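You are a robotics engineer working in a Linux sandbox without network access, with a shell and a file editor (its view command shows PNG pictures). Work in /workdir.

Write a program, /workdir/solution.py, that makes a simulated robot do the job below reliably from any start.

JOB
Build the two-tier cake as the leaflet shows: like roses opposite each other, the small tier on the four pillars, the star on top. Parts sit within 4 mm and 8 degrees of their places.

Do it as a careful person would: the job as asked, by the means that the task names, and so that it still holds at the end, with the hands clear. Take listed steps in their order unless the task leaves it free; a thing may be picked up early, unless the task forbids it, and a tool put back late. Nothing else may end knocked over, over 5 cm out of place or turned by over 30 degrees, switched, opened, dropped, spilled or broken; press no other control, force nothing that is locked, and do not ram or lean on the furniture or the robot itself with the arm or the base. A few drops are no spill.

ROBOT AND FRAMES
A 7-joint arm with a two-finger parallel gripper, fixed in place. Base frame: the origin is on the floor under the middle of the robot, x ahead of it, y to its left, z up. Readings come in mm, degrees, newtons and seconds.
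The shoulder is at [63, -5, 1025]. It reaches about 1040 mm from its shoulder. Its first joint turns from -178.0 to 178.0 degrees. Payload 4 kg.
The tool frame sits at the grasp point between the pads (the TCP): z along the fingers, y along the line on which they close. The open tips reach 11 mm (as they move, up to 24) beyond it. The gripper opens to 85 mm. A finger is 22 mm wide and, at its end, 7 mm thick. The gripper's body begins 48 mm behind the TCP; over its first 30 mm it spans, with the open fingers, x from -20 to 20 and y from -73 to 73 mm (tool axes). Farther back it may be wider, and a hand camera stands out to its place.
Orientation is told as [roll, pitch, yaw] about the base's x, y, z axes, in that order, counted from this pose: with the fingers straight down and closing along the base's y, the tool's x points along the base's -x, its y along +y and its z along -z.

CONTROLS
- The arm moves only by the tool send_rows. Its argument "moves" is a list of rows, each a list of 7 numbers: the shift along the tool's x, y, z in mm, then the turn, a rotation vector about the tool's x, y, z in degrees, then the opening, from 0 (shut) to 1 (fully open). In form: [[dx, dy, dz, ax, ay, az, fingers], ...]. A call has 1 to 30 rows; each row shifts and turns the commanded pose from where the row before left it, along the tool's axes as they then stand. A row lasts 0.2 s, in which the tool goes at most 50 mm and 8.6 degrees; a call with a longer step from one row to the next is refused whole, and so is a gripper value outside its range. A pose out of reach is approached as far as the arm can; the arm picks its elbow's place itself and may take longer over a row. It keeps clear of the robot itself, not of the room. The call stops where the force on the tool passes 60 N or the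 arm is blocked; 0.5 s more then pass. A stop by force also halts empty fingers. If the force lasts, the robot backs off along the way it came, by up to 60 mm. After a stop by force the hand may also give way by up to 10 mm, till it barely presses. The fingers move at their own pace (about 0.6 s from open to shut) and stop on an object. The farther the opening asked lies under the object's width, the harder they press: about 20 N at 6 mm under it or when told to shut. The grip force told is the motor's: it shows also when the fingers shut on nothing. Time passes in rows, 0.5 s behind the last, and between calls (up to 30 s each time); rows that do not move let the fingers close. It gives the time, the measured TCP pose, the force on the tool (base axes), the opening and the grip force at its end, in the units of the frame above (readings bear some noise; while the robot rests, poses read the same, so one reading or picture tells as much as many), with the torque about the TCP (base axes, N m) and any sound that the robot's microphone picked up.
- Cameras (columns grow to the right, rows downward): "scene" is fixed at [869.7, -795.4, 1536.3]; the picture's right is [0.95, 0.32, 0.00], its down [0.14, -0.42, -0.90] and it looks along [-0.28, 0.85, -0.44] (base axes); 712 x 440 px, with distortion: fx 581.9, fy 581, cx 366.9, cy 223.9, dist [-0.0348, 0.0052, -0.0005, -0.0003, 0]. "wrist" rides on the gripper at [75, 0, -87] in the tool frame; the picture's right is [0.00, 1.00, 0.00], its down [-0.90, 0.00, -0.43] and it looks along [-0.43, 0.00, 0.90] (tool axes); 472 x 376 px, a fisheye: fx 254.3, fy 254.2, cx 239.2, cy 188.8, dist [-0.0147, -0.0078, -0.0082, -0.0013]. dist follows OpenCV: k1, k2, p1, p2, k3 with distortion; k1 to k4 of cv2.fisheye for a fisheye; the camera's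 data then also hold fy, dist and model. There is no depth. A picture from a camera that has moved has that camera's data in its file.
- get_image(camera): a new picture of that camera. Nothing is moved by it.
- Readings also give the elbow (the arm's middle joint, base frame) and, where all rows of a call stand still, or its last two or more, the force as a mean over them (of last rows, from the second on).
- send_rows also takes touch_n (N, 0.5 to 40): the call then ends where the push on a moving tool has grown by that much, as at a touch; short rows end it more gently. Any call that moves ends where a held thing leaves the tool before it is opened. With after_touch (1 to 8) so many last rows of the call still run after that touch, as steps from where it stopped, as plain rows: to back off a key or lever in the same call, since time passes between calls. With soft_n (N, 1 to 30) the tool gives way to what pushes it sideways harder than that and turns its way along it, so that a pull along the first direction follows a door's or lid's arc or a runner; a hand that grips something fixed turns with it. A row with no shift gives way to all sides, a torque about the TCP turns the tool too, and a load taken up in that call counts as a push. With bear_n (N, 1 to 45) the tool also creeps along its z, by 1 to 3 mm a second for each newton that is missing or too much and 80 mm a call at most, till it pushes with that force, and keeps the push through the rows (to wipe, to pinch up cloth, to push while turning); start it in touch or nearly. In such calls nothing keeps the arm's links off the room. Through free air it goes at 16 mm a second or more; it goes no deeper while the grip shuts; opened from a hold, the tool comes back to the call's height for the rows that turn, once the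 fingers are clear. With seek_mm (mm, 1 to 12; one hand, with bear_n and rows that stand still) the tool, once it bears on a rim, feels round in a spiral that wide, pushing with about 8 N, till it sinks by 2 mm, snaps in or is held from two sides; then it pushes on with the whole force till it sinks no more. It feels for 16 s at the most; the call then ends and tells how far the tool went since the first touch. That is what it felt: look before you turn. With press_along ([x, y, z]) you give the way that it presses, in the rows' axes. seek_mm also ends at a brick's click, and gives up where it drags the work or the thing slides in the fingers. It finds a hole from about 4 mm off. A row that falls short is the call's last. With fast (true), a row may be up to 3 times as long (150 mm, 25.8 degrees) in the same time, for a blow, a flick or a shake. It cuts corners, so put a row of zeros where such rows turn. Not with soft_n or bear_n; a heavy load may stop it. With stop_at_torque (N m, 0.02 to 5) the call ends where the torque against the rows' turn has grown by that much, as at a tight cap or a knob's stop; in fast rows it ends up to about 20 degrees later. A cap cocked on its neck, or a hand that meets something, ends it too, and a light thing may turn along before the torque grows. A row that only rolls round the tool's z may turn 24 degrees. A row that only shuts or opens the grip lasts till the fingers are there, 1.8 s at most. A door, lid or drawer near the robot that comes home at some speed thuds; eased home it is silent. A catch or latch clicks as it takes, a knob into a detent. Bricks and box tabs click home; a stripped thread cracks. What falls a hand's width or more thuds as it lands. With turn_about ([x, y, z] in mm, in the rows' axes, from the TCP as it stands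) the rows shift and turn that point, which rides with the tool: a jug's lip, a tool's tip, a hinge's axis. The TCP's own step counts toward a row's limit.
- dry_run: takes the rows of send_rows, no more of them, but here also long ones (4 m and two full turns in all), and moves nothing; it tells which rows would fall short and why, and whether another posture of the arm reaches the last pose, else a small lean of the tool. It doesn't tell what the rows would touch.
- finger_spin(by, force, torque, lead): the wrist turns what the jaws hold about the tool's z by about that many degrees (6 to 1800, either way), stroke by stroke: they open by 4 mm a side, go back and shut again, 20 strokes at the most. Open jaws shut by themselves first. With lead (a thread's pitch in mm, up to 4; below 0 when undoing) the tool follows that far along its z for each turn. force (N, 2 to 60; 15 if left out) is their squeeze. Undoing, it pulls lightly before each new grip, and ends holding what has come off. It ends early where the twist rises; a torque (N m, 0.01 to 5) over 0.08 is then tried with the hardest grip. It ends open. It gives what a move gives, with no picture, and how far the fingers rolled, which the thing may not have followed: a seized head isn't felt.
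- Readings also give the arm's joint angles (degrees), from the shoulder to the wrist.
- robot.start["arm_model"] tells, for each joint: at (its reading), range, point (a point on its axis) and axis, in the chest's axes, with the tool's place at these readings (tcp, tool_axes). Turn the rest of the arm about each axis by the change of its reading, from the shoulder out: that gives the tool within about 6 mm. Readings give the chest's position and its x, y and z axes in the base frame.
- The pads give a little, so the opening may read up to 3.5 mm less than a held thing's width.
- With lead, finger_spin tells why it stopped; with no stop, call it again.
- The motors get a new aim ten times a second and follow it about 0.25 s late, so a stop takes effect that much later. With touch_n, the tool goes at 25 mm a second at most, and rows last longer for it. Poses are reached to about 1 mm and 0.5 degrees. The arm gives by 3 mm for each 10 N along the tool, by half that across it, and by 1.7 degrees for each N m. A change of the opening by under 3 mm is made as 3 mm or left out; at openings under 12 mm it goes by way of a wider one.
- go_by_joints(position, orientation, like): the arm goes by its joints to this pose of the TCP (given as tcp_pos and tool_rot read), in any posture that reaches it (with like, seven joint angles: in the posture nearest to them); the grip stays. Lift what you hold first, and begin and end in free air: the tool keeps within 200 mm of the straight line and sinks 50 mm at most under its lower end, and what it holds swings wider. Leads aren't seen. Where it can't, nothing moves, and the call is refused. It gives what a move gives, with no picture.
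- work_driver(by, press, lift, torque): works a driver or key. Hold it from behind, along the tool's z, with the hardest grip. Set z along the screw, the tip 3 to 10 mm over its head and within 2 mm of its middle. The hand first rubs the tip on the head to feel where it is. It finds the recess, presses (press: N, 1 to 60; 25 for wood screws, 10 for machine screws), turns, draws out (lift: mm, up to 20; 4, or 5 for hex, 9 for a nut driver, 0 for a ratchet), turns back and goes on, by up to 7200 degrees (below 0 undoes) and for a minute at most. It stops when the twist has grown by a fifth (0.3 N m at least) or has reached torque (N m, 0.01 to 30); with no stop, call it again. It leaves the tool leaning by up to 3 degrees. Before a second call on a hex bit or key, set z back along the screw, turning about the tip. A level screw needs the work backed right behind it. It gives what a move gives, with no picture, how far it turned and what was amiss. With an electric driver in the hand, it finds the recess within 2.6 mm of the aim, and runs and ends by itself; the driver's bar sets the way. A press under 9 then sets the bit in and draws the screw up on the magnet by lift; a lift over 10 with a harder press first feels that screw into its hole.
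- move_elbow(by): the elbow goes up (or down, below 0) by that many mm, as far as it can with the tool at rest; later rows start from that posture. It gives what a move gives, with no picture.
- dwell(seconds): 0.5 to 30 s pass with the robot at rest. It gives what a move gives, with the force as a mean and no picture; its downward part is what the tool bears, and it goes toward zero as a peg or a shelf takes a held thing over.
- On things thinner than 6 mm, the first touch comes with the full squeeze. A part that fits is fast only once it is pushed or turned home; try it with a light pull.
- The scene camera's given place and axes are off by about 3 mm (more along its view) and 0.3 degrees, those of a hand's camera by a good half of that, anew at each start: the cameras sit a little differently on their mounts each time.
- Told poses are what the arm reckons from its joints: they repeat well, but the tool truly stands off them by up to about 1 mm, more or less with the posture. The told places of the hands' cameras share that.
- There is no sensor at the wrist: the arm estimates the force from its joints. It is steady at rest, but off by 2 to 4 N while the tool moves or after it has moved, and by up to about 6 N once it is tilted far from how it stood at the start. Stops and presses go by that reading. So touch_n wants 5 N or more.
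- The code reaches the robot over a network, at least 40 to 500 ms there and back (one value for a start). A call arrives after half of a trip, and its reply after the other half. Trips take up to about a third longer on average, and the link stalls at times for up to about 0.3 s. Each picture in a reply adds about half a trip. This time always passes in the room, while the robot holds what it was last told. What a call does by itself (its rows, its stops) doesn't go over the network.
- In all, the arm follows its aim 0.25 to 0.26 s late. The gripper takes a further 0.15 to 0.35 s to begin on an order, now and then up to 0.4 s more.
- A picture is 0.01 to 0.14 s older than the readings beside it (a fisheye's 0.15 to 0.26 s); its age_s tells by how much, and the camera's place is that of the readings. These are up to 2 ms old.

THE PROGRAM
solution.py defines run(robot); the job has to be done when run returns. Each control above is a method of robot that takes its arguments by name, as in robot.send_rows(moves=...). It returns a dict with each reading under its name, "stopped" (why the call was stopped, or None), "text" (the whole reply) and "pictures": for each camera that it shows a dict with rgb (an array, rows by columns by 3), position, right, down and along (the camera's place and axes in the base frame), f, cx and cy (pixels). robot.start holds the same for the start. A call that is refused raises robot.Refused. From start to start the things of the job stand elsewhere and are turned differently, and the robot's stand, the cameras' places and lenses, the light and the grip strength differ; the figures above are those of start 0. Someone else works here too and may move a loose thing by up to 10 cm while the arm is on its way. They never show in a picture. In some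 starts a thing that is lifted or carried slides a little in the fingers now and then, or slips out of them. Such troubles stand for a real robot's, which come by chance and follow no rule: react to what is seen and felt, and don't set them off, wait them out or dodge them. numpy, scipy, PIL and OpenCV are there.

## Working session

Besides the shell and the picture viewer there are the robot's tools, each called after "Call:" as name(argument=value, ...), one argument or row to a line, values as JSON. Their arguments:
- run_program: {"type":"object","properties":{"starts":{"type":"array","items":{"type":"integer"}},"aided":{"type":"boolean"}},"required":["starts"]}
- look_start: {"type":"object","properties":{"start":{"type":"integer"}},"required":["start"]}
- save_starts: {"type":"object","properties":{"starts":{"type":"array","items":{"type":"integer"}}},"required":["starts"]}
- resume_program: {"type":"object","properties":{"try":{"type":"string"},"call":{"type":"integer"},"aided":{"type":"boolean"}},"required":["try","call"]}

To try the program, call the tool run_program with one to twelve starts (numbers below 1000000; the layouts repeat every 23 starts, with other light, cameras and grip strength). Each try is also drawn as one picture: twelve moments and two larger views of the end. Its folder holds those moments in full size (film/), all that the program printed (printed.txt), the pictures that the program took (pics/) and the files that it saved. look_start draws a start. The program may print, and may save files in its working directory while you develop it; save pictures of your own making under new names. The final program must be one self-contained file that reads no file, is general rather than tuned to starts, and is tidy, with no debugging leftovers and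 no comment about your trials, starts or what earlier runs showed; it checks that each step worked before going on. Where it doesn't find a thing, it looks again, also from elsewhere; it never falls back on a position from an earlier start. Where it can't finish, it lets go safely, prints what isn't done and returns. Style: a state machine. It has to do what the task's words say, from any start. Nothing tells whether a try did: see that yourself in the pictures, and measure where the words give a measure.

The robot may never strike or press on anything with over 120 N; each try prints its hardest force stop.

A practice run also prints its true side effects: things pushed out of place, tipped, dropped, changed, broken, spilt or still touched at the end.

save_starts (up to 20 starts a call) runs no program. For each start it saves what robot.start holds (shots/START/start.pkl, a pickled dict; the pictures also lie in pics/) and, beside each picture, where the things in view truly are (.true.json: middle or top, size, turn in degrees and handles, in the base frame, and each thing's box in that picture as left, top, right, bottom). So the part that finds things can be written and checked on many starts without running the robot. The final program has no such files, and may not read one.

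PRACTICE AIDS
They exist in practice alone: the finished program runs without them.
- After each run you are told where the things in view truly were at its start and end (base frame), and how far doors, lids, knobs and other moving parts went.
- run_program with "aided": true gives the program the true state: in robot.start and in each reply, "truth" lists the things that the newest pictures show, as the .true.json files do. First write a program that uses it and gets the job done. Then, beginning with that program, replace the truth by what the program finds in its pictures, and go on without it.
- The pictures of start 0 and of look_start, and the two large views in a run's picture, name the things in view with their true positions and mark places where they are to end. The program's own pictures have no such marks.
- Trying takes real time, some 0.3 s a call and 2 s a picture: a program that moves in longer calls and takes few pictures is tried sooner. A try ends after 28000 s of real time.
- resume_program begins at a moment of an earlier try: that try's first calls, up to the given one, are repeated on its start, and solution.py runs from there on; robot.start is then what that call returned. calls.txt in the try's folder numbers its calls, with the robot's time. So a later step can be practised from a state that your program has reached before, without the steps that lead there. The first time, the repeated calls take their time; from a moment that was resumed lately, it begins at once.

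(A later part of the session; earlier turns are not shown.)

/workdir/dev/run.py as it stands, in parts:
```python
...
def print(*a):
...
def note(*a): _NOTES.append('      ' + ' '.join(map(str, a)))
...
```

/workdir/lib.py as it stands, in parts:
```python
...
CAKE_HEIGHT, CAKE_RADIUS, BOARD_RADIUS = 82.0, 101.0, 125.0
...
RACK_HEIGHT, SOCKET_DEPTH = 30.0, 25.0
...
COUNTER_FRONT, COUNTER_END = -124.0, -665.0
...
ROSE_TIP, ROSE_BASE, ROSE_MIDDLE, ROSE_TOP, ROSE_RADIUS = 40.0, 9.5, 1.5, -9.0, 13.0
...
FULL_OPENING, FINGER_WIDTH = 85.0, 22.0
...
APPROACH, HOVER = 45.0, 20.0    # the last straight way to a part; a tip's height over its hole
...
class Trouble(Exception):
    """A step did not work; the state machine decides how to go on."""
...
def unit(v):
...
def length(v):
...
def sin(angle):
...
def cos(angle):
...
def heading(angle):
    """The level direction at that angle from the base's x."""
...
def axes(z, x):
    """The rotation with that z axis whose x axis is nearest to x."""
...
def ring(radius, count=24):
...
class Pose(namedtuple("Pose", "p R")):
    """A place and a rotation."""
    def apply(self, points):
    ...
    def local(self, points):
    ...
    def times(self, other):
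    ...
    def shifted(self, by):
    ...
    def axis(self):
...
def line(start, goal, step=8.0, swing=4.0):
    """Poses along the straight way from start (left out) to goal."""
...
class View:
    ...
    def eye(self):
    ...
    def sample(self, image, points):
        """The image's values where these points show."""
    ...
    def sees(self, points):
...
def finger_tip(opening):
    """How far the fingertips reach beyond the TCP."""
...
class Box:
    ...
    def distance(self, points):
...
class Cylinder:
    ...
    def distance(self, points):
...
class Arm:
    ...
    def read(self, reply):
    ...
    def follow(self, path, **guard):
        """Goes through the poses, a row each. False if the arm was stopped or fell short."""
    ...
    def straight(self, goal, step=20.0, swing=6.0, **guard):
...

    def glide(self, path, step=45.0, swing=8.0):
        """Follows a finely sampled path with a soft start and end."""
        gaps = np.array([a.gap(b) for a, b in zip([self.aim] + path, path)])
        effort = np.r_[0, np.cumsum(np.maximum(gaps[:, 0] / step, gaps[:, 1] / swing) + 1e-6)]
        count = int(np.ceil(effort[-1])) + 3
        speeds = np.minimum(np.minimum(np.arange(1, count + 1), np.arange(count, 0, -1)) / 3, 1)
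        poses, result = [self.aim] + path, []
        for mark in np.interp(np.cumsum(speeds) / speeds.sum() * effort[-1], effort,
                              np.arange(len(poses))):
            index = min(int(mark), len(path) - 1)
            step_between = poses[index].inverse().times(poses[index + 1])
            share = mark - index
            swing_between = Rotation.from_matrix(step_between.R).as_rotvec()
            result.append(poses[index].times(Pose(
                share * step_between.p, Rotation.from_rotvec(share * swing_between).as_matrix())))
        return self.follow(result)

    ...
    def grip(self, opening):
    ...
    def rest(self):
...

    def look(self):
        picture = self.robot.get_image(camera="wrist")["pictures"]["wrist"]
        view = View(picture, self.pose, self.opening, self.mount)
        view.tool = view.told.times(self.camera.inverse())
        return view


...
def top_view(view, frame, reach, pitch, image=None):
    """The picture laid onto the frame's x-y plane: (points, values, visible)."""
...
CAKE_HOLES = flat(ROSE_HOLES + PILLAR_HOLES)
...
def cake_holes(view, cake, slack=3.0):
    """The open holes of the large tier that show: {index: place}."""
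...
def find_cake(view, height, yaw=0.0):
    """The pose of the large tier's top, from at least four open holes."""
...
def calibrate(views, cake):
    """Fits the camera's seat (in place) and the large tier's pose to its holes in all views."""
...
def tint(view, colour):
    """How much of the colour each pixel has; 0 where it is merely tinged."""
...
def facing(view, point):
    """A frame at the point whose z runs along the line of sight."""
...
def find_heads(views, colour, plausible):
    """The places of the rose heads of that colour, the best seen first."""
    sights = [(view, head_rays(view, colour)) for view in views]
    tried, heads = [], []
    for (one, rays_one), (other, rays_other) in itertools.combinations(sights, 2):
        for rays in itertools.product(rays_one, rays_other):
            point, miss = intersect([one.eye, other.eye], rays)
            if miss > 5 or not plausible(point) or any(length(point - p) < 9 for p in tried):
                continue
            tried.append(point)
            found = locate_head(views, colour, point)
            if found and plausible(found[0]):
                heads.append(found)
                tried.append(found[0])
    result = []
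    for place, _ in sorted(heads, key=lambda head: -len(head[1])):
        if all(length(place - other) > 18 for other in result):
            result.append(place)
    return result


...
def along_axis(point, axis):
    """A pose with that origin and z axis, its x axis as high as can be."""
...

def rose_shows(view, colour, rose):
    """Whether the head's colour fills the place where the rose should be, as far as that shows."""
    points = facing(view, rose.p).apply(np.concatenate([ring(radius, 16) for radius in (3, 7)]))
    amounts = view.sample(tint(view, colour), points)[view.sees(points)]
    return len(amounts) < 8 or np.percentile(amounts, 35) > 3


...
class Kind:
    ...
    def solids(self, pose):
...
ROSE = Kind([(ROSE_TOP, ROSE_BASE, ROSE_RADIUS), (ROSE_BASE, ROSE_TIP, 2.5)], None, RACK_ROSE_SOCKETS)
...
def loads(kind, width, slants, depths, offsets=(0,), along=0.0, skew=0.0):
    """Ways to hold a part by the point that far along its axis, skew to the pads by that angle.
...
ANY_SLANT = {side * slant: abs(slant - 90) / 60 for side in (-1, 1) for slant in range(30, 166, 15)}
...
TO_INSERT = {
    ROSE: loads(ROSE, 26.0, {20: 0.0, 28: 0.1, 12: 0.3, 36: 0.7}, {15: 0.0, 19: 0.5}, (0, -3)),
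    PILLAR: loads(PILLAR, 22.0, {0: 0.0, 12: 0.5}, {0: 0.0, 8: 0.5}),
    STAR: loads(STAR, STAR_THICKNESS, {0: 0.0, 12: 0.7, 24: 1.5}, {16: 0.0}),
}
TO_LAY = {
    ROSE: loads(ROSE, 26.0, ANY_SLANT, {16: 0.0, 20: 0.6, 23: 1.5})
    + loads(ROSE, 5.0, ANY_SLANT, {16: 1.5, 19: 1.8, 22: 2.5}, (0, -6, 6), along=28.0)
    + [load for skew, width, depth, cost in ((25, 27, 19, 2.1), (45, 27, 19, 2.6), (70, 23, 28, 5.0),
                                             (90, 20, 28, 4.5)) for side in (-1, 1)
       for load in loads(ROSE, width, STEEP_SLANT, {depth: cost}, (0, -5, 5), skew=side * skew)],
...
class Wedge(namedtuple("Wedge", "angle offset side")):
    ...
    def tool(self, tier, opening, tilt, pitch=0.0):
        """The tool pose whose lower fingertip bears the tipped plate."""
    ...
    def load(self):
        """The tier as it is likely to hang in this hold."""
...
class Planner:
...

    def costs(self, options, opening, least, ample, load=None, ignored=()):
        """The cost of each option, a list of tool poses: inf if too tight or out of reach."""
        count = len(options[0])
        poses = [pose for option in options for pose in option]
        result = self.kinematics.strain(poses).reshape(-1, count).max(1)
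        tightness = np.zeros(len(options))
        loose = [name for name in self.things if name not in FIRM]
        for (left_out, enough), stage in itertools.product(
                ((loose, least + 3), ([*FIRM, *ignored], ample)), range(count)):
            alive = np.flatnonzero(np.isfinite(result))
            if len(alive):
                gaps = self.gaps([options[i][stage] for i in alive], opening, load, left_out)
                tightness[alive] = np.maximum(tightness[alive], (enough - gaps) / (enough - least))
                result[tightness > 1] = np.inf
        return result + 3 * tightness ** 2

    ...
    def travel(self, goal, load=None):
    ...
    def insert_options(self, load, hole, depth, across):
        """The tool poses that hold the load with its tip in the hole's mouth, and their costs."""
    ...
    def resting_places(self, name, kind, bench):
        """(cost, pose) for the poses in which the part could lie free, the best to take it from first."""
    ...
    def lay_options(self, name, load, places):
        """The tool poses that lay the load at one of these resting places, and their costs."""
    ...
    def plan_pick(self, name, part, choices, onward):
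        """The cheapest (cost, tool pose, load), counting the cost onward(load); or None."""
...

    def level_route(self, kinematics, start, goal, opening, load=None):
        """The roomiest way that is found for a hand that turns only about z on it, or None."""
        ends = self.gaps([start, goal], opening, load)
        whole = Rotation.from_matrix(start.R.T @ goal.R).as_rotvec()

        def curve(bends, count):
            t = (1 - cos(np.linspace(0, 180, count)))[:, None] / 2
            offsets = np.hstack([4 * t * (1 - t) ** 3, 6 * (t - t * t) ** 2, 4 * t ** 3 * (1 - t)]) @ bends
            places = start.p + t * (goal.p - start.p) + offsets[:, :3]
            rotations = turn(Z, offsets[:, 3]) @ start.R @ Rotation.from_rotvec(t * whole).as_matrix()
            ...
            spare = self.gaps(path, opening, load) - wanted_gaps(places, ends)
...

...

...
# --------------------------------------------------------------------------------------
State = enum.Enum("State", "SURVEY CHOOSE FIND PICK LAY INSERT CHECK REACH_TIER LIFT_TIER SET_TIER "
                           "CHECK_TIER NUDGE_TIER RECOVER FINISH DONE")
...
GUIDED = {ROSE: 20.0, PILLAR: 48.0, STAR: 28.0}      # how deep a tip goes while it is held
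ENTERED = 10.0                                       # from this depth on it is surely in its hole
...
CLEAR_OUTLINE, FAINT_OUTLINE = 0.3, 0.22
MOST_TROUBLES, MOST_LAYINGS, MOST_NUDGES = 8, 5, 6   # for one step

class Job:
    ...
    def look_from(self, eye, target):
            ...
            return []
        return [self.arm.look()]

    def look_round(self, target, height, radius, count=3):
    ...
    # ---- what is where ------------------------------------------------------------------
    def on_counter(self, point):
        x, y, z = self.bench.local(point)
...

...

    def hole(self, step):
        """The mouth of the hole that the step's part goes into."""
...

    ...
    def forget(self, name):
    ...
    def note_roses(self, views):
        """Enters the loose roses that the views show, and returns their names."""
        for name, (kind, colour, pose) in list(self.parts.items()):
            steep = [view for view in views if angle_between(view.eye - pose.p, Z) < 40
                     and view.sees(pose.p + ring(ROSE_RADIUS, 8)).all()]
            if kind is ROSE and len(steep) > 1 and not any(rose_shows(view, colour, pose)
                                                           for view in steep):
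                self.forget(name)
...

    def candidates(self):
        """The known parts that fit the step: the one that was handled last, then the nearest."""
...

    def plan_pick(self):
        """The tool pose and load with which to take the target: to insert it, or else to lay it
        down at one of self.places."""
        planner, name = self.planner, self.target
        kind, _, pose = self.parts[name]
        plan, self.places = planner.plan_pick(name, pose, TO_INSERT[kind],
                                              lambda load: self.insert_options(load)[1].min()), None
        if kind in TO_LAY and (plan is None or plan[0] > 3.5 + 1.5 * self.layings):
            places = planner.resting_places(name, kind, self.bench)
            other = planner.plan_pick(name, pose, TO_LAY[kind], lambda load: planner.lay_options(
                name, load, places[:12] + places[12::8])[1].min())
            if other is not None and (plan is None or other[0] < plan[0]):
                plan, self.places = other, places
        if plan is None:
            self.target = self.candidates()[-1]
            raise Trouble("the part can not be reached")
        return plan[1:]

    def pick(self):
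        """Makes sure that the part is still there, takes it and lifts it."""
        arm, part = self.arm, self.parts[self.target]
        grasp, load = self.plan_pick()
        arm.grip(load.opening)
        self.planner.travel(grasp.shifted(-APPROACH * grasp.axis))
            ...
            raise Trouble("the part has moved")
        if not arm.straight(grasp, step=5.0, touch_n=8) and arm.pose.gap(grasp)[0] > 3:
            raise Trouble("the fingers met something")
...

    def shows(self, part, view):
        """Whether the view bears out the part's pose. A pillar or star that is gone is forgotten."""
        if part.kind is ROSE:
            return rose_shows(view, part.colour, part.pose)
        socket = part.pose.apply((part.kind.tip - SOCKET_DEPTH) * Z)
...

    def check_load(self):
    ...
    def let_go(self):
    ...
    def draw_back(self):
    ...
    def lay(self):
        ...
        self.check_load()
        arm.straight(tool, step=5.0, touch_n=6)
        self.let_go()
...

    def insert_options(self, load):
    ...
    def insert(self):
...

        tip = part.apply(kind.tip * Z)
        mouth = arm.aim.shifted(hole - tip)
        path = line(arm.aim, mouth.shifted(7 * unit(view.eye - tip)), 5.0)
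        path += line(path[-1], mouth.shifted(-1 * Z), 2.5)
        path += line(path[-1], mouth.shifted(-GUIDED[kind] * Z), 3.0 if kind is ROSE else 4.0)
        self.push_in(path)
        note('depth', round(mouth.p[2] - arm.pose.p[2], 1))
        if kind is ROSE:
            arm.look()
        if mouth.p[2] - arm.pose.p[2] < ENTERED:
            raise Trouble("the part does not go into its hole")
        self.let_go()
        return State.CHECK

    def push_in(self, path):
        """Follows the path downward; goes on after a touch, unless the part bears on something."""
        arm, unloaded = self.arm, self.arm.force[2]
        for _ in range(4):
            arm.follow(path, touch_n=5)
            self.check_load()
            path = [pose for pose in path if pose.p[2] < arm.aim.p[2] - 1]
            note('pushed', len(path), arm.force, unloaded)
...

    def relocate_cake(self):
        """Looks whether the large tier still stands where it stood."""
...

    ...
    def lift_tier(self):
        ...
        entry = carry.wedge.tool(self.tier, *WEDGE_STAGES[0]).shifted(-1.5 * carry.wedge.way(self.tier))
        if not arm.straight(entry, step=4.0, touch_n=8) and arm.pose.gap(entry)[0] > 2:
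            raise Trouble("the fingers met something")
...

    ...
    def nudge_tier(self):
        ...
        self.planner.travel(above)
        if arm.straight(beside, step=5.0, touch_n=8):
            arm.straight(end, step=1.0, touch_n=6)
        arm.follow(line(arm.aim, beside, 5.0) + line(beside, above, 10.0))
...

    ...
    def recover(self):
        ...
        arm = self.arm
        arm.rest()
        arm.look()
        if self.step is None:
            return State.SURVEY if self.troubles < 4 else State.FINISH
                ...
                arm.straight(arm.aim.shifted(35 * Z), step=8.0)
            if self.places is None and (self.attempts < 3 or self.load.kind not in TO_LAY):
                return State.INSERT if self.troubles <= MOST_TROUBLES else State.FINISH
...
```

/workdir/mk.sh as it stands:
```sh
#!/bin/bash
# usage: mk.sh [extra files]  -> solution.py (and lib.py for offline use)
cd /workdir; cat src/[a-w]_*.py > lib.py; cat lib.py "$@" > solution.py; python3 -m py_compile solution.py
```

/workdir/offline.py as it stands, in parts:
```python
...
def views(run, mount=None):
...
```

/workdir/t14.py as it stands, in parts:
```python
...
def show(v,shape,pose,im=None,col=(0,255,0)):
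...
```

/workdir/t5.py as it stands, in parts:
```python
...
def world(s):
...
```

```bash
cd /workdir && cat > t45.py <<'EOF'
from offline import *
import sys
def cal(vs):
    m=np.zeros(6)
    for v in vs: v.mount=m
    cake=next(c for c in (find_cake(v,932.) for v in vs) if c is not None)
    cake,mis=calibrate(vs,cake)
    print([v.n for v in vs],'cake',cake.p,'misfit %.2f'%mis,'mount',m.round(2).tolist())
    for v in vs:
        h=cake_holes(v,cake,7.)
        if h: print('   ',v.n,len(h),np.mean([h[i]-cake.apply(CAKE_HOLES[i]) for i in h],axis=0)[:2],'max %.1f'%max(length(h[i]-cake.apply(CAKE_HOLES[i])) for i in h),'tool-told',v.tool.p-(v.last or {}).get('tcp_pos',v.tool.p))
V=views(sys.argv[1])
for a in sys.argv[2:]:
    i,j=map(int,a.split('-')); cal(V[i:j+1])
EOF
python3 -c "
from offline import *
print([(v.n,v.tag.split('/')[-1]) for v in views('045_start12')[:20]])"; python3 t45.py 045_start12 0-5 7-13
```

```text
[(0, 'survey_cake'), (1, 'survey_cake'), (2, 'survey_cake'), (3, 'survey_cake'), (4, 'survey_cake'), (5, 'survey_cake'), (6, 'recover'), (7, 'survey_cake'), (8, 'survey_cake'), (9, 'survey_cake'), (10, 'survey_cake'), (11, 'survey_cake'), (12, 'survey_cake'), (13, 'look_from'), (14, 'look_from'), (15, 'look_from'), (16, 'look_from'), (17, 'look_from'), (18, 'look_from'), (19, 'look_from')]
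[0, 1, 2, 3, 4, 5] cake [477.7 392.6 933.9] misfit 1.63 mount [1.81, -0.88, 1.74, 0.01, 0.0, -0.3]
    0 8 [ 0.3 -0.9] max 1.2 tool-told [-0.4 -0.3  0.4]
    1 8 [-1.3 -0.5] max 3.0 tool-told [-0.2 -0.  -0.2]
    2 8 [0.1 0.4] max 1.0 tool-told [ 0.  -0.2 -0. ]
    3 8 [0.2 0.2] max 0.9 tool-told [-0.4 -0.6  0.2]
    4 8 [-0.2  0.4] max 1.1 tool-told [-0.  0. -0.]
    5 8 [0.3 0.5] max 1.0 tool-told [-0.2 -0.2 -0.2]
[7, 8, 9, 10, 11, 12, 13] cake [477.8 393.  933.9] misfit 0.73 mount [0.98, -1.25, 2.53, -0.04, 0.17, -0.09]
    7 8 [-0.2  0. ] max 0.3 tool-told [-0.2 -0.2  0. ]
    8 8 [0.4 0.7] max 1.1 tool-told [ 0.1 -0.1 -0.8]
    9 8 [-0.1 -0.1] max 0.3 tool-told [-0.2 -0.4 -0.1]
    10 8 [ 0.2 -0. ] max 0.6 tool-told [-0.  -0.3 -0.1]
    11 8 [-0.4 -0.1] max 0.8 tool-told [-0.5 -0.1 -0.1]
    12 8 [-0.1 -0. ] max 0.3 tool-told [-0.3 -0.3  0.3]
    13 3 [ 2.6 -2.1] max 4.1 tool-told [-0.5 -0.   0.3]
```

```bash
cd /workdir && python3 - <<'EOF'
from offline import *
import re
for d in sorted(glob.glob('runs/045_*')):
    V=views(d); e=np.array([length(v.tool.p-v.last['tcp_pos']) for v in V if v.last and 'look_from' in v.tag]); J=pickle.load(open(d+'/job.pkl','rb'))
    T=[t for t in V[2].truth if 'large' in t['name']][0]
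    js=sorted(glob.glob(d+'/pics/*wrist.json')); age=[json.load(open(j)).get('age_s') for j in js[1:6]]
    L=open(d+'/moves.txt').read().split('\n'); t=[(int(l.split()[0]),l.split()[1],float(re.search(r' t=([\d.]+)',l).group(1))) for l in L if ' t=' in l]
    dw=[b[2]-a[2] for a,b in zip(t,t[1:]) if b[1]=='dwell' and b[0]==a[0]+1]
    print(d[5:],'moved med %.2f max %.2f'%(np.median(e),e.max()),'cake err',J['cake'][0]-T['centre']-[0,0,41],'mount',J['mount'],age,np.round(dw[:3],2))
EOF
```

```text
045_start0 moved med 0.37 max 0.79 cake err [ 0.3 -0.8 -0.1] mount [-0.5  1.  -1.  -0.2  0.4  0. ] [0.225, 0.208, 0.231, 0.231, 0.211] []
045_start10 moved med 0.57 max 0.94 cake err [-0.2 -0.3  0.2] mount [-0.8  0.4 -0.3 -0.1  0.3  0. ] [0.182, 0.184, 0.156, 0.184, 0.166] []
045_start11 moved med 0.33 max 0.64 cake err [ 0. -0.  0.] mount [ 0.4  0.2  0.6 -0.1  0.2 -0.1] [0.238, 0.232, 0.254, 0.238, 0.254] []
045_start12 moved med 0.36 max 0.97 cake err [-0.2  3.   1.8] mount [ 1.  -1.2  2.5 -0.   0.2 -0.1] [0.193, 0.204, 0.193, 0.184, 0.203] [1.1]
045_start13 moved med 0.48 max 1.18 cake err [ 0.2  0.  -0.2] mount [ 1.1  0.9 -0.5 -0.1  0.3 -0. ] [0.223, 0.21, 0.206, 0.199, 0.216] []
045_start16 moved med 0.44 max 0.78 cake err [-0.2  0.4 -0.3] mount [ 0.2 -1.3 -0.5 -0.   0.2 -0.1] [0.221, 0.246, 0.222, 0.235, 0.221] []
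045_start8 moved med 0.42 max 0.91 cake err [ 0.  -0.8 -0.1] mount [ 1.5  0.7 -0.7 -0.2  0.1 -0.1] [0.18, 0.183, 0.166, 0.184, 0.169] []
045_start9 moved med 0.33 max 0.67 cake err [ 0.1  0.2 -0.1] mount [ 0.5 -2.2 -1.2  0.1  0.  -0.2] [0.233, 0.249, 0.233, 0.252, 0.251] []
```

```bash
cd /workdir && cat > ed.py <<'EOF'
def sub(path, old, new):
    path = '/workdir/src/' + {'a':'a_head','b':'b_cam','c':'c_model','d':'d_arm','e':'e_see','f':'f_parts','g':'g_plan','h':'h_job'}[path] + '.py'
    s = open(path).read()
    assert s.count(old) == 1, (path, old, s.count(old))
    open(path, 'w').write(s.replace(old, new))
def between(path, start, end, new):
    path = '/workdir/src/' + {'a':'a_head','b':'b_cam','c':'c_model','d':'d_arm','e':'e_see','f':'f_parts','g':'g_plan','h':'h_job'}[path] + '.py'
    s = open(path).read()
    assert s.count(start) == 1, (start, s.count(start))
    a = s.index(start); b = s.index(end, a + 1) if end else len(s)
    open(path, 'w').write(s[:a] + new + s[b:])
EOF
python3 - <<'EOF'
from ed import *
sub('d', '''    def glide(self, path''', '''    def feel(self, path, force):
        """Follows the path slowly. False if the tool bears on something before it is through."""
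        unloaded = self.force
        for _ in range(6):
            if self.follow(path, touch_n=force):
                return True
            path = path[np.argmin([length(pose.p - self.aim.p) for pose in path]) + 1:]
            if not path or length(path[-1].p - self.aim.p) < 2.5:
                return True
            if ("held thing left" in (self.stopped or "")
                    or (unloaded - self.force) @ unit(path[0].p - self.aim.p) > 0.6 * force + 2):
                break
        return False

    def glide(self, path''')
sub('d', '''    def look(self):
''', '''    def look(self):
        """A picture from the wrist, once the arm has come to rest."""
        self.rest()
''')
between('f', 'def rose_shows(view', '# -----', '''def stem_area(view, rose):
    """How many square mm of the held rose's stem show."""
    points, amount, _ = top_view(view, facing(view, rose.apply(20 * Z)), 24, 0.5, tint(view, "green"))
    amount = amount[np.abs((points - rose.p) @ view.tool.R[:, 1]) < 9]
    return np.sum(amount > max(0.35 * amount.max(), 2)) / 4


''')
sub('f', '''    """The places of the rose heads of that colour, the best seen first."""''',
 '''    """The places of the rose heads of that colour, the best seen first.

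    plausible(place, slack) tells whether a head could be that near to the place."""''')
sub('f', 'not plausible(point) or', 'not plausible(point, 25.0) or')
sub('f', 'plausible(found[0])', 'plausible(found[0], 2.0)')
between('h', '    def on_counter(self, point):', '    def hole(self, step):', '''    def on_counter(self, point, slack=0.0):
        x, y, z = self.bench.local(point)
        return COUNTER_END < x < 440 and COUNTER_FRONT - slack < y < 330 and abs(z - 62) < 60 + slack

    def beside_cake(self, point):
        return self.on_counter(point) and self.cake.local(point)[0] < -BOARD_RADIUS - 20

    def at_rest(self, head, slack):
        """Whether a rose with its head about there would lie on something."""
        gap = min(solid.distance(head) for name in ("counter", "rack", "cake", "fountain kit")
                  for solid in self.things[name])
        return self.on_counter(head, slack) and abs(gap - ROSE_RADIUS) < 8 + slack

    def rose_shows(self, name, view):
        """Whether the rose's colour fills its head's place, as far as nothing hides that."""
        _, colour, pose = self.parts[name]
        points = facing(view, pose.p).apply(np.concatenate([ring(3, 16), ring(7, 16)]))
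        points = points[view.sees(points) & self.planner.in_sight(view.eye, points, name)]
        return len(points) < 12 or np.percentile(view.sample(tint(view, colour), points), 35) > 3

''')
sub('h', '''        for name, (kind, colour, pose) in list(self.parts.items()):''', '''        for name, (kind, _, pose) in list(self.parts.items()):''')
sub('h', '''not any(rose_shows(view, colour, pose)
                                                           for view in steep):''', '''not any(self.rose_shows(name, view) for view in steep):''')
sub('h', 'return rose_shows(view, part.colour, part.pose)', 'return self.rose_shows(self.target, view)')
sub('g', '''    def costs(self, options''', '''    def room(self, points, ignored):
        """How far each point is from the nearest thing."""
        return np.min([solid.distance(points) for name, solids in self.things.items()
                       if name not in ignored for solid in solids], axis=0)

    def in_sight(self, eye, points, name):
        """Which points of the thing of that name no other thing hides from the eye."""
        rays = points[:, None] + (eye - points)[:, None] * np.linspace(0.05, 1, 40)[:, None]
        return self.room(rays, [name]).min(1) > 1

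    def costs(self, options''')
sub('g', '''    def level_route(self''', '''    def plan_push(self, name, rose):
        """Poses (above, behind, end) in which the shut fingers push a rose into the open; or None."""
        counter, others = self.things["counter"][0], [name, "counter"]
        floor = rose.p - counter.distance(rose.p) * Z
        pushes = []
        for way, far in itertools.product(heading(np.arange(0.0, 360.0, 15.0)), (30, 55, 80)):
            track = rose.p + np.linspace(0, far, 8)[:, None] * way
            room = self.room(track, others)
            if room.min() > min(room[0], ROSE_RADIUS) - 1.5 and counter.distance(floor + far * way - 60 * Z) < -40:
                column = self.room(track[-1] + np.outer([0, 50, 100], Z), others)
                pushes.append((far / 100 - 3 * np.minimum(column / [40, 70, 90], 1).sum(), way, far))
        rotations = [axes(-Z * cos(tilt) + heading(towards) * sin(tilt), heading(roll))
                     for tilt, step in ((0, 360), (20, 60), (38, 30), (55, 30))
                     for towards in np.arange(0.0, 360.0, step) for roll in np.arange(0.0, 360.0, 30.0)]
        best = (np.inf, None)
        for (cost, way, far), back in itertools.product(sorted(pushes, key=lambda push: push[0]), (28, 54)):
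            if cost >= best[0]:
                break
            tools = [Pose(floor - back * way + (5 + np.abs(R[2, :2]) @ [FINGER_WIDTH / 2, 7]) * Z
                          - finger_tip(0) * R[:, 2], R) for R in rotations]
            costs = self.costs([[tool, tool.shifted(-20 * tool.axis), tool.shifted(-APPROACH * tool.axis)]
                                for tool in tools], 0, 2, 8)
            stroke = (back + far - 22) * way
            for index in np.argsort(costs)[:40]:
                tool = tools[index]
                if cost + costs[index] < best[0]:
                    onward = [tool.shifted(share * stroke) for share in (1.0, 0.75, 0.5, 0.25)]
                    total = cost + max(costs[index], self.costs([onward], 0, 2, 8, ignored=[name])[0])
                    best = min(best, (total, (tool.shifted(-APPROACH * tool.axis), tool, onward[0])),
                               key=lambda plan: plan[0])
        return best[1]

    def level_route(self''')
sub('g', '''    + loads(ROSE, 5.0, ANY_SLANT, {16: 1.5, 19: 1.8, 22: 2.5}, (0, -6, 6), along=28.0)
''', '''    + loads(ROSE, 5.0, ANY_SLANT, {16: 1.5, 19: 1.8, 22: 2.5}, (0, -6, 6), along=28.0)
    + loads(ROSE, 5.0, ANY_SLANT, {18: 3.0, 21: 3.5}, (0, -7, 7), along=33.0)
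''')
sub('h', '''        if not arm.straight(grasp, step=5.0, touch_n=8) and arm.pose.gap(grasp)[0] > 3:''', '''        if not arm.feel(line(arm.aim, grasp, 5.0), 8):''')
sub('h', '''        arm.straight(tool, step=5.0, touch_n=6)''', '''        arm.feel(line(arm.aim, tool, 5.0), 6)''')
sub('h', '''        if not arm.straight(entry, step=4.0, touch_n=8) and arm.pose.gap(entry)[0] > 2:''', '''        if not arm.feel(line(arm.aim, entry, 4.0), 8):''')
sub('h', '''        if arm.straight(beside, step=5.0, touch_n=8):
            arm.straight(end, step=1.0, touch_n=6)''', '''        if arm.feel(line(above, beside, 5.0), 8):
            arm.feel(line(beside, end, 1.0), 6)''')
between('h', '''        tip = part.apply(kind.tip * Z)
        mouth''', '    def relocate_cake', '''        tip = part.apply(kind.tip * Z)
        mouth, sight = arm.aim.shifted(hole - tip), unit(tip - view.eye)
        path = line(arm.aim, mouth.shifted(-9 * sight), 5.0)
        path += line(path[-1], mouth.shifted(2.5 * sight), 2.5) + [mouth.shifted(2.5 * sight)]
        path += line(path[-1], mouth.shifted(-7 * Z), 2.0)
        path += line(path[-1], mouth.shifted(-GUIDED[kind] * Z), 4.0)
        arm.feel(path, 5)
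        self.check_load()
        note('depth', round(mouth.p[2] - arm.pose.p[2], 1))
        if mouth.p[2] - arm.pose.p[2] < ENTERED:
            raise Trouble("the part does not go into its hole")
        if kind is ROSE:
            shown = stem_area(arm.look(), arm.aim.times(self.load.hold)) / stem_area(view, part)
            note('stem', round(shown, 2))
            if shown > 0.85:
                self.attempts = MOST_ATTEMPTS
                raise Trouble("the stem has missed its hole")
        self.let_go()
        return State.CHECK

''')
sub('h', 'self.attempts < 3 or', 'self.attempts < MOST_ATTEMPTS or')
sub('h', 'MOST_TROUBLES, MOST_LAYINGS, MOST_NUDGES = 8, 5, 6   # for one step', 'MOST_TROUBLES, MOST_LAYINGS, MOST_NUDGES = 10, 7, 6  # for one step\nMOST_ATTEMPTS = 3                                    # to insert a rose with one hold')
sub('h', '''        arm.rest()
        arm.look()
''', '''        arm.look()
''')
sub('h', '"SURVEY CHOOSE FIND PICK LAY', '"SURVEY CHOOSE FIND PICK PUSH LAY')
between('h', '    def plan_pick(self):', '        arm.grip(load.opening)', '''    def plan_pick(self):
        """The cost, tool pose and load with which to take the target, or None: to insert it, or
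        else to lay it down at one of self.places."""
        planner, name = self.planner, self.target
        kind, _, pose = self.parts[name]
        plan, self.places = planner.plan_pick(name, pose, TO_INSERT[kind],
                                              lambda load: self.insert_options(load)[1].min()), None
        if kind in TO_LAY and (plan is None or plan[0] > 3.5 + 1.5 * self.layings):
            places = planner.resting_places(name, kind, self.bench)
            other = planner.plan_pick(name, pose, TO_LAY[kind], lambda load: planner.lay_options(
                name, load, places[:12] + places[12::8])[1].min())
            if other is not None and (plan is None or other[0] < plan[0]):
                plan, self.places = other, places
        return plan

    def pick(self):
        """Makes sure that the part is still there, takes it and lifts it."""
        arm, part, plan = self.arm, self.parts[self.target], self.plan_pick()
        if plan is None:
            return State.PUSH
        note('cost', round(plan[0], 1))
        _, grasp, load = plan
''')
sub('h', '''    def shows(self, part, view):''', '''    def push(self):
        """Pushes a rose that the fingers can't get round to where there is more room."""
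        arm, name, part = self.arm, self.target, self.parts[self.target]
        lying = part.kind is ROSE and part.pose.p[2] < self.bench.p[2] + RACK_HEIGHT
        plan = self.planner.plan_push(name, part.pose) if lying else None
        if plan is None:
            self.target = self.candidates()[-1]
            raise Trouble("the part can not be reached")
        above, behind, end = plan
        arm.grip(0)
        self.planner.travel(above)
        if not self.shows(part, arm.look()):
            raise Trouble("the part has moved")
        if not arm.feel(line(above, behind, 5.0), 8):
            raise Trouble("the fingers met something")
        arm.feel(line(behind, end, 4.0), 8)
        way, reached = unit(end.p - behind.p), arm.aim.apply(finger_tip(0) * Z)
        arm.straight(arm.aim.shifted(-5 * way))
        self.draw_back()
        self.forget(name)
        pushed = part.pose.shifted(max((reached - part.pose.p) @ way + 22, 0) * way)
        self.target, self.layings = self.note(part._replace(pose=pushed)), self.layings + 1
        return State.CHOOSE

    def shows(self, part, view):''')
EOF
./mk.sh dev/hooks.py dev/run.py; cat > t46.py <<'EOF'
from t44 import *
import cv2
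def case(s,x,y,d,tilt=90):
    P,B,cake,tier,R=world(s)
    for k in list(P.things):
        if k[0]=='r' and k!='rack': del P.things[k]
    r=along_axis(B.apply([x,y,13.3]),heading(np.float64(d-45))*sin(tilt)-Z*cos(tilt)); P.things['r']=ROSE.solids(r)
    if P.room(r.apply(np.outer([0,15,28,40],Z)),['r','counter']).__sub__([12,2,2,1]).min()<0: return
    out=plan(P,B,'r',r,TO_LAY[ROSE],P.resting_places('r',ROSE,B))
    if 'NONE' in out or float(out.split('cost')[1].split()[0])>8.5:
        t0=time.process_time(); p=P.plan_push('r',r)
        out+=' | push '+('NONE' if p is None else '%s->%s axis %s'%(B.local(p[1].apply(24.7*Z)).round(),B.local(p[2].apply(24.7*Z)).round(),(p[1].axis@B.R).round(1)))+' t%.0f'%(time.process_time()-t0)
    print(s,(x,y,d,tilt),out,flush=True)
if __name__=='__main__':
    if sys.argv[1]=='0':
        for c in [(12,145,-56,-111),(12,145,-14,90,76),(21,62,34,135,73),(3,145,10,-90),(5,145,-30,90,72),(6,145,40,90,72),(1,0,34,0,72),(1,60,34,180,72),(1,112,34,170,72)]: case(*c)
    else:
        g=np.random.default_rng(int(sys.argv[1]))
        for i in range(int(sys.argv[2])):
            x,y=[(g.uniform(-150,150),g.uniform(34,60)),(g.uniform(-150,220),g.uniform(-120,-95)),(g.uniform(143,150),g.uniform(-90,90)),(g.uniform(-190,-143),g.uniform(-100,60))][g.integers(4)]
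            case(int(g.integers(23)),round(x),round(y),round(g.uniform(-180,180)),int(g.choice([90,90,72])))
EOF
(timeout 500 python3 t46.py 0 > /tmp/a.txt 2>&1 & timeout 500 python3 t46.py 1 40 > /tmp/b.txt 2>&1; wait); cat /tmp/a.txt /tmp/b.txt
```

```text
12 (145, -56, -111, 90) slant 108 skew -63 at [ 5.  0. 28.] w23 tilt 20 cost 10.6 t3 | push [ 145. -110.   13.]->[145. -48.  13.] axis [-0.2  0.8 -0.6] t1
12 (145, -14, 90, 76) NONE t3 | push NONE t1
21 (62, 34, 135, 73) NONE t3 | push NONE t3
3 (145, 10, -90, 90) NONE t2 | push NONE t2
5 (145, -30, 90, 72) NONE t2 | push NONE t1
6 (145, 40, 90, 72) NONE t2 | push NONE t3
1 (0, 34, 0, 72) slant 72 skew 72 at [-5.  0. 28.] w20 tilt 9 cost 6.6 t5
1 (60, 34, 180, 72) slant 89 skew -90 at [ 0.  0. 28.] w20 tilt 26 cost 6.0 t6
1 (112, 34, 170, 72) slant 89 skew -90 at [-5.  0. 28.] w20 tilt 27 cost 6.8 t5
11 (-171, -67, 90, 90) slant 89 skew 0 at [ 0.  0. 16.] w26 tilt 0 cost 1.4 t1
22 (213, -96, 6, 90) slant 89 skew 0 at [ 0.  0. 19.] w5 tilt 9 cost 3.7 t3
10 (37, 54, 127, 90) slant 105 skew 0 at [ 0.  0. 20.] w26 tilt 15 cost 2.0 t1
15 (28, 41, 103, 72) slant 89 skew 0 at [ 0.  0. 23.] w26 tilt 20 cost 2.8 t1
21 (91, 39, 52, 90) slant 89 skew -45 at [ 0.  0. 19.] w27 tilt 9 cost 5.6 t3
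11 (66, 56, 142, 72) slant 105 skew 0 at [ 0.  0. 20.] w26 tilt 33 cost 2.3 t2
15 (99, -97, -104, 72) slant 72 skew 24 at [-5.  0. 19.] w27 tilt 9 cost 4.5 t3
17 (-187, -59, 71, 72) slant 59 skew 0 at [ 0.  0. 20.] w26 tilt 15 cost 3.2 t2
18 (-117, 39, 93, 72) slant 89 skew 0 at [ 0.  0. 20.] w26 tilt 18 cost 3.0 t2
6 (146, -52, -74, 72) slant 89 skew 90 at [-5.  0. 28.] w20 tilt 20 cost 9.2 t4 | push [146. -80.  15.]->[146. -44.  15.] axis [-0.2  0.8 -0.6] t2
16 (-150, -80, -112, 72) slant 89 skew 25 at [ 0.  0. 19.] w27 tilt 20 cost 3.8 t4
0 (-90, 60, -2, 90) slant 89 skew 45 at [ 0.  0. 19.] w27 tilt 10 cost 4.6 t7
10 (-169, -41, -134, 90) slant 105 skew 0 at [ 0.  0. 20.] w26 tilt 15 cost 2.3 t2
15 (50, -101, 25, 90) slant 89 skew 45 at [ 5.  0. 19.] w27 tilt 9 cost 4.6 t4
1 (-54, -113, -168, 90) slant 89 skew 0 at [ 0.  0. 16.] w5 tilt 0 cost 2.9 t5
10 (-21, 52, 138, 90) slant 89 skew 0 at [ 0.  0. 19.] w5 tilt 10 cost 3.0 t6
3 (-127, -118, -58, 90) slant 89 skew 0 at [ 0.  0. 16.] w26 tilt 0 cost 1.2 t1
12 (-21, -101, 0, 90) slant 89 skew 0 at [ 0.  0. 22.] w5 tilt 29 cost 5.0 t5
9 (19, -99, -36, 90) slant 89 skew 0 at [ 0.  0. 16.] w5 tilt 0 cost 2.9 t5
0 (134, 51, -48, 90) slant 59 skew 0 at [ 0.  0. 23.] w26 tilt 31 cost 6.0 t4
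3 (42, 35, 117, 90) slant 105 skew 0 at [ 0.  0. 19.] w5 tilt 15 cost 3.4 t4
11 (74, 37, 8, 90) slant 89 skew 0 at [ 0.  0. 22.] w5 tilt 30 cost 4.2 t4
10 (138, -113, -45, 90) slant 89 skew 0 at [ 0.  0. 20.] w26 tilt 9 cost 1.8 t3
22 (-9, -103, 168, 90) slant 89 skew 90 at [ 0.  0. 28.] w20 tilt 9 cost 6.2 t11
8 (149, 86, 41, 72) NONE t4 | push [135.  62.  13.]->[178. 136.  13.] axis [ 0.6 -0.2 -0.8] t3
9 (87, -110, -82, 90) slant 89 skew 0 at [ 0.  0. 16.] w26 tilt 0 cost 1.2 t1
12 (-180, -48, -36, 90) slant 75 skew 0 at [ 0.  0. 20.] w26 tilt 15 cost 2.1 t2
9 (77, -119, -162, 72) slant 89 skew 0 at [ 0.  0. 16.] w26 tilt 26 cost 1.4 t2
```

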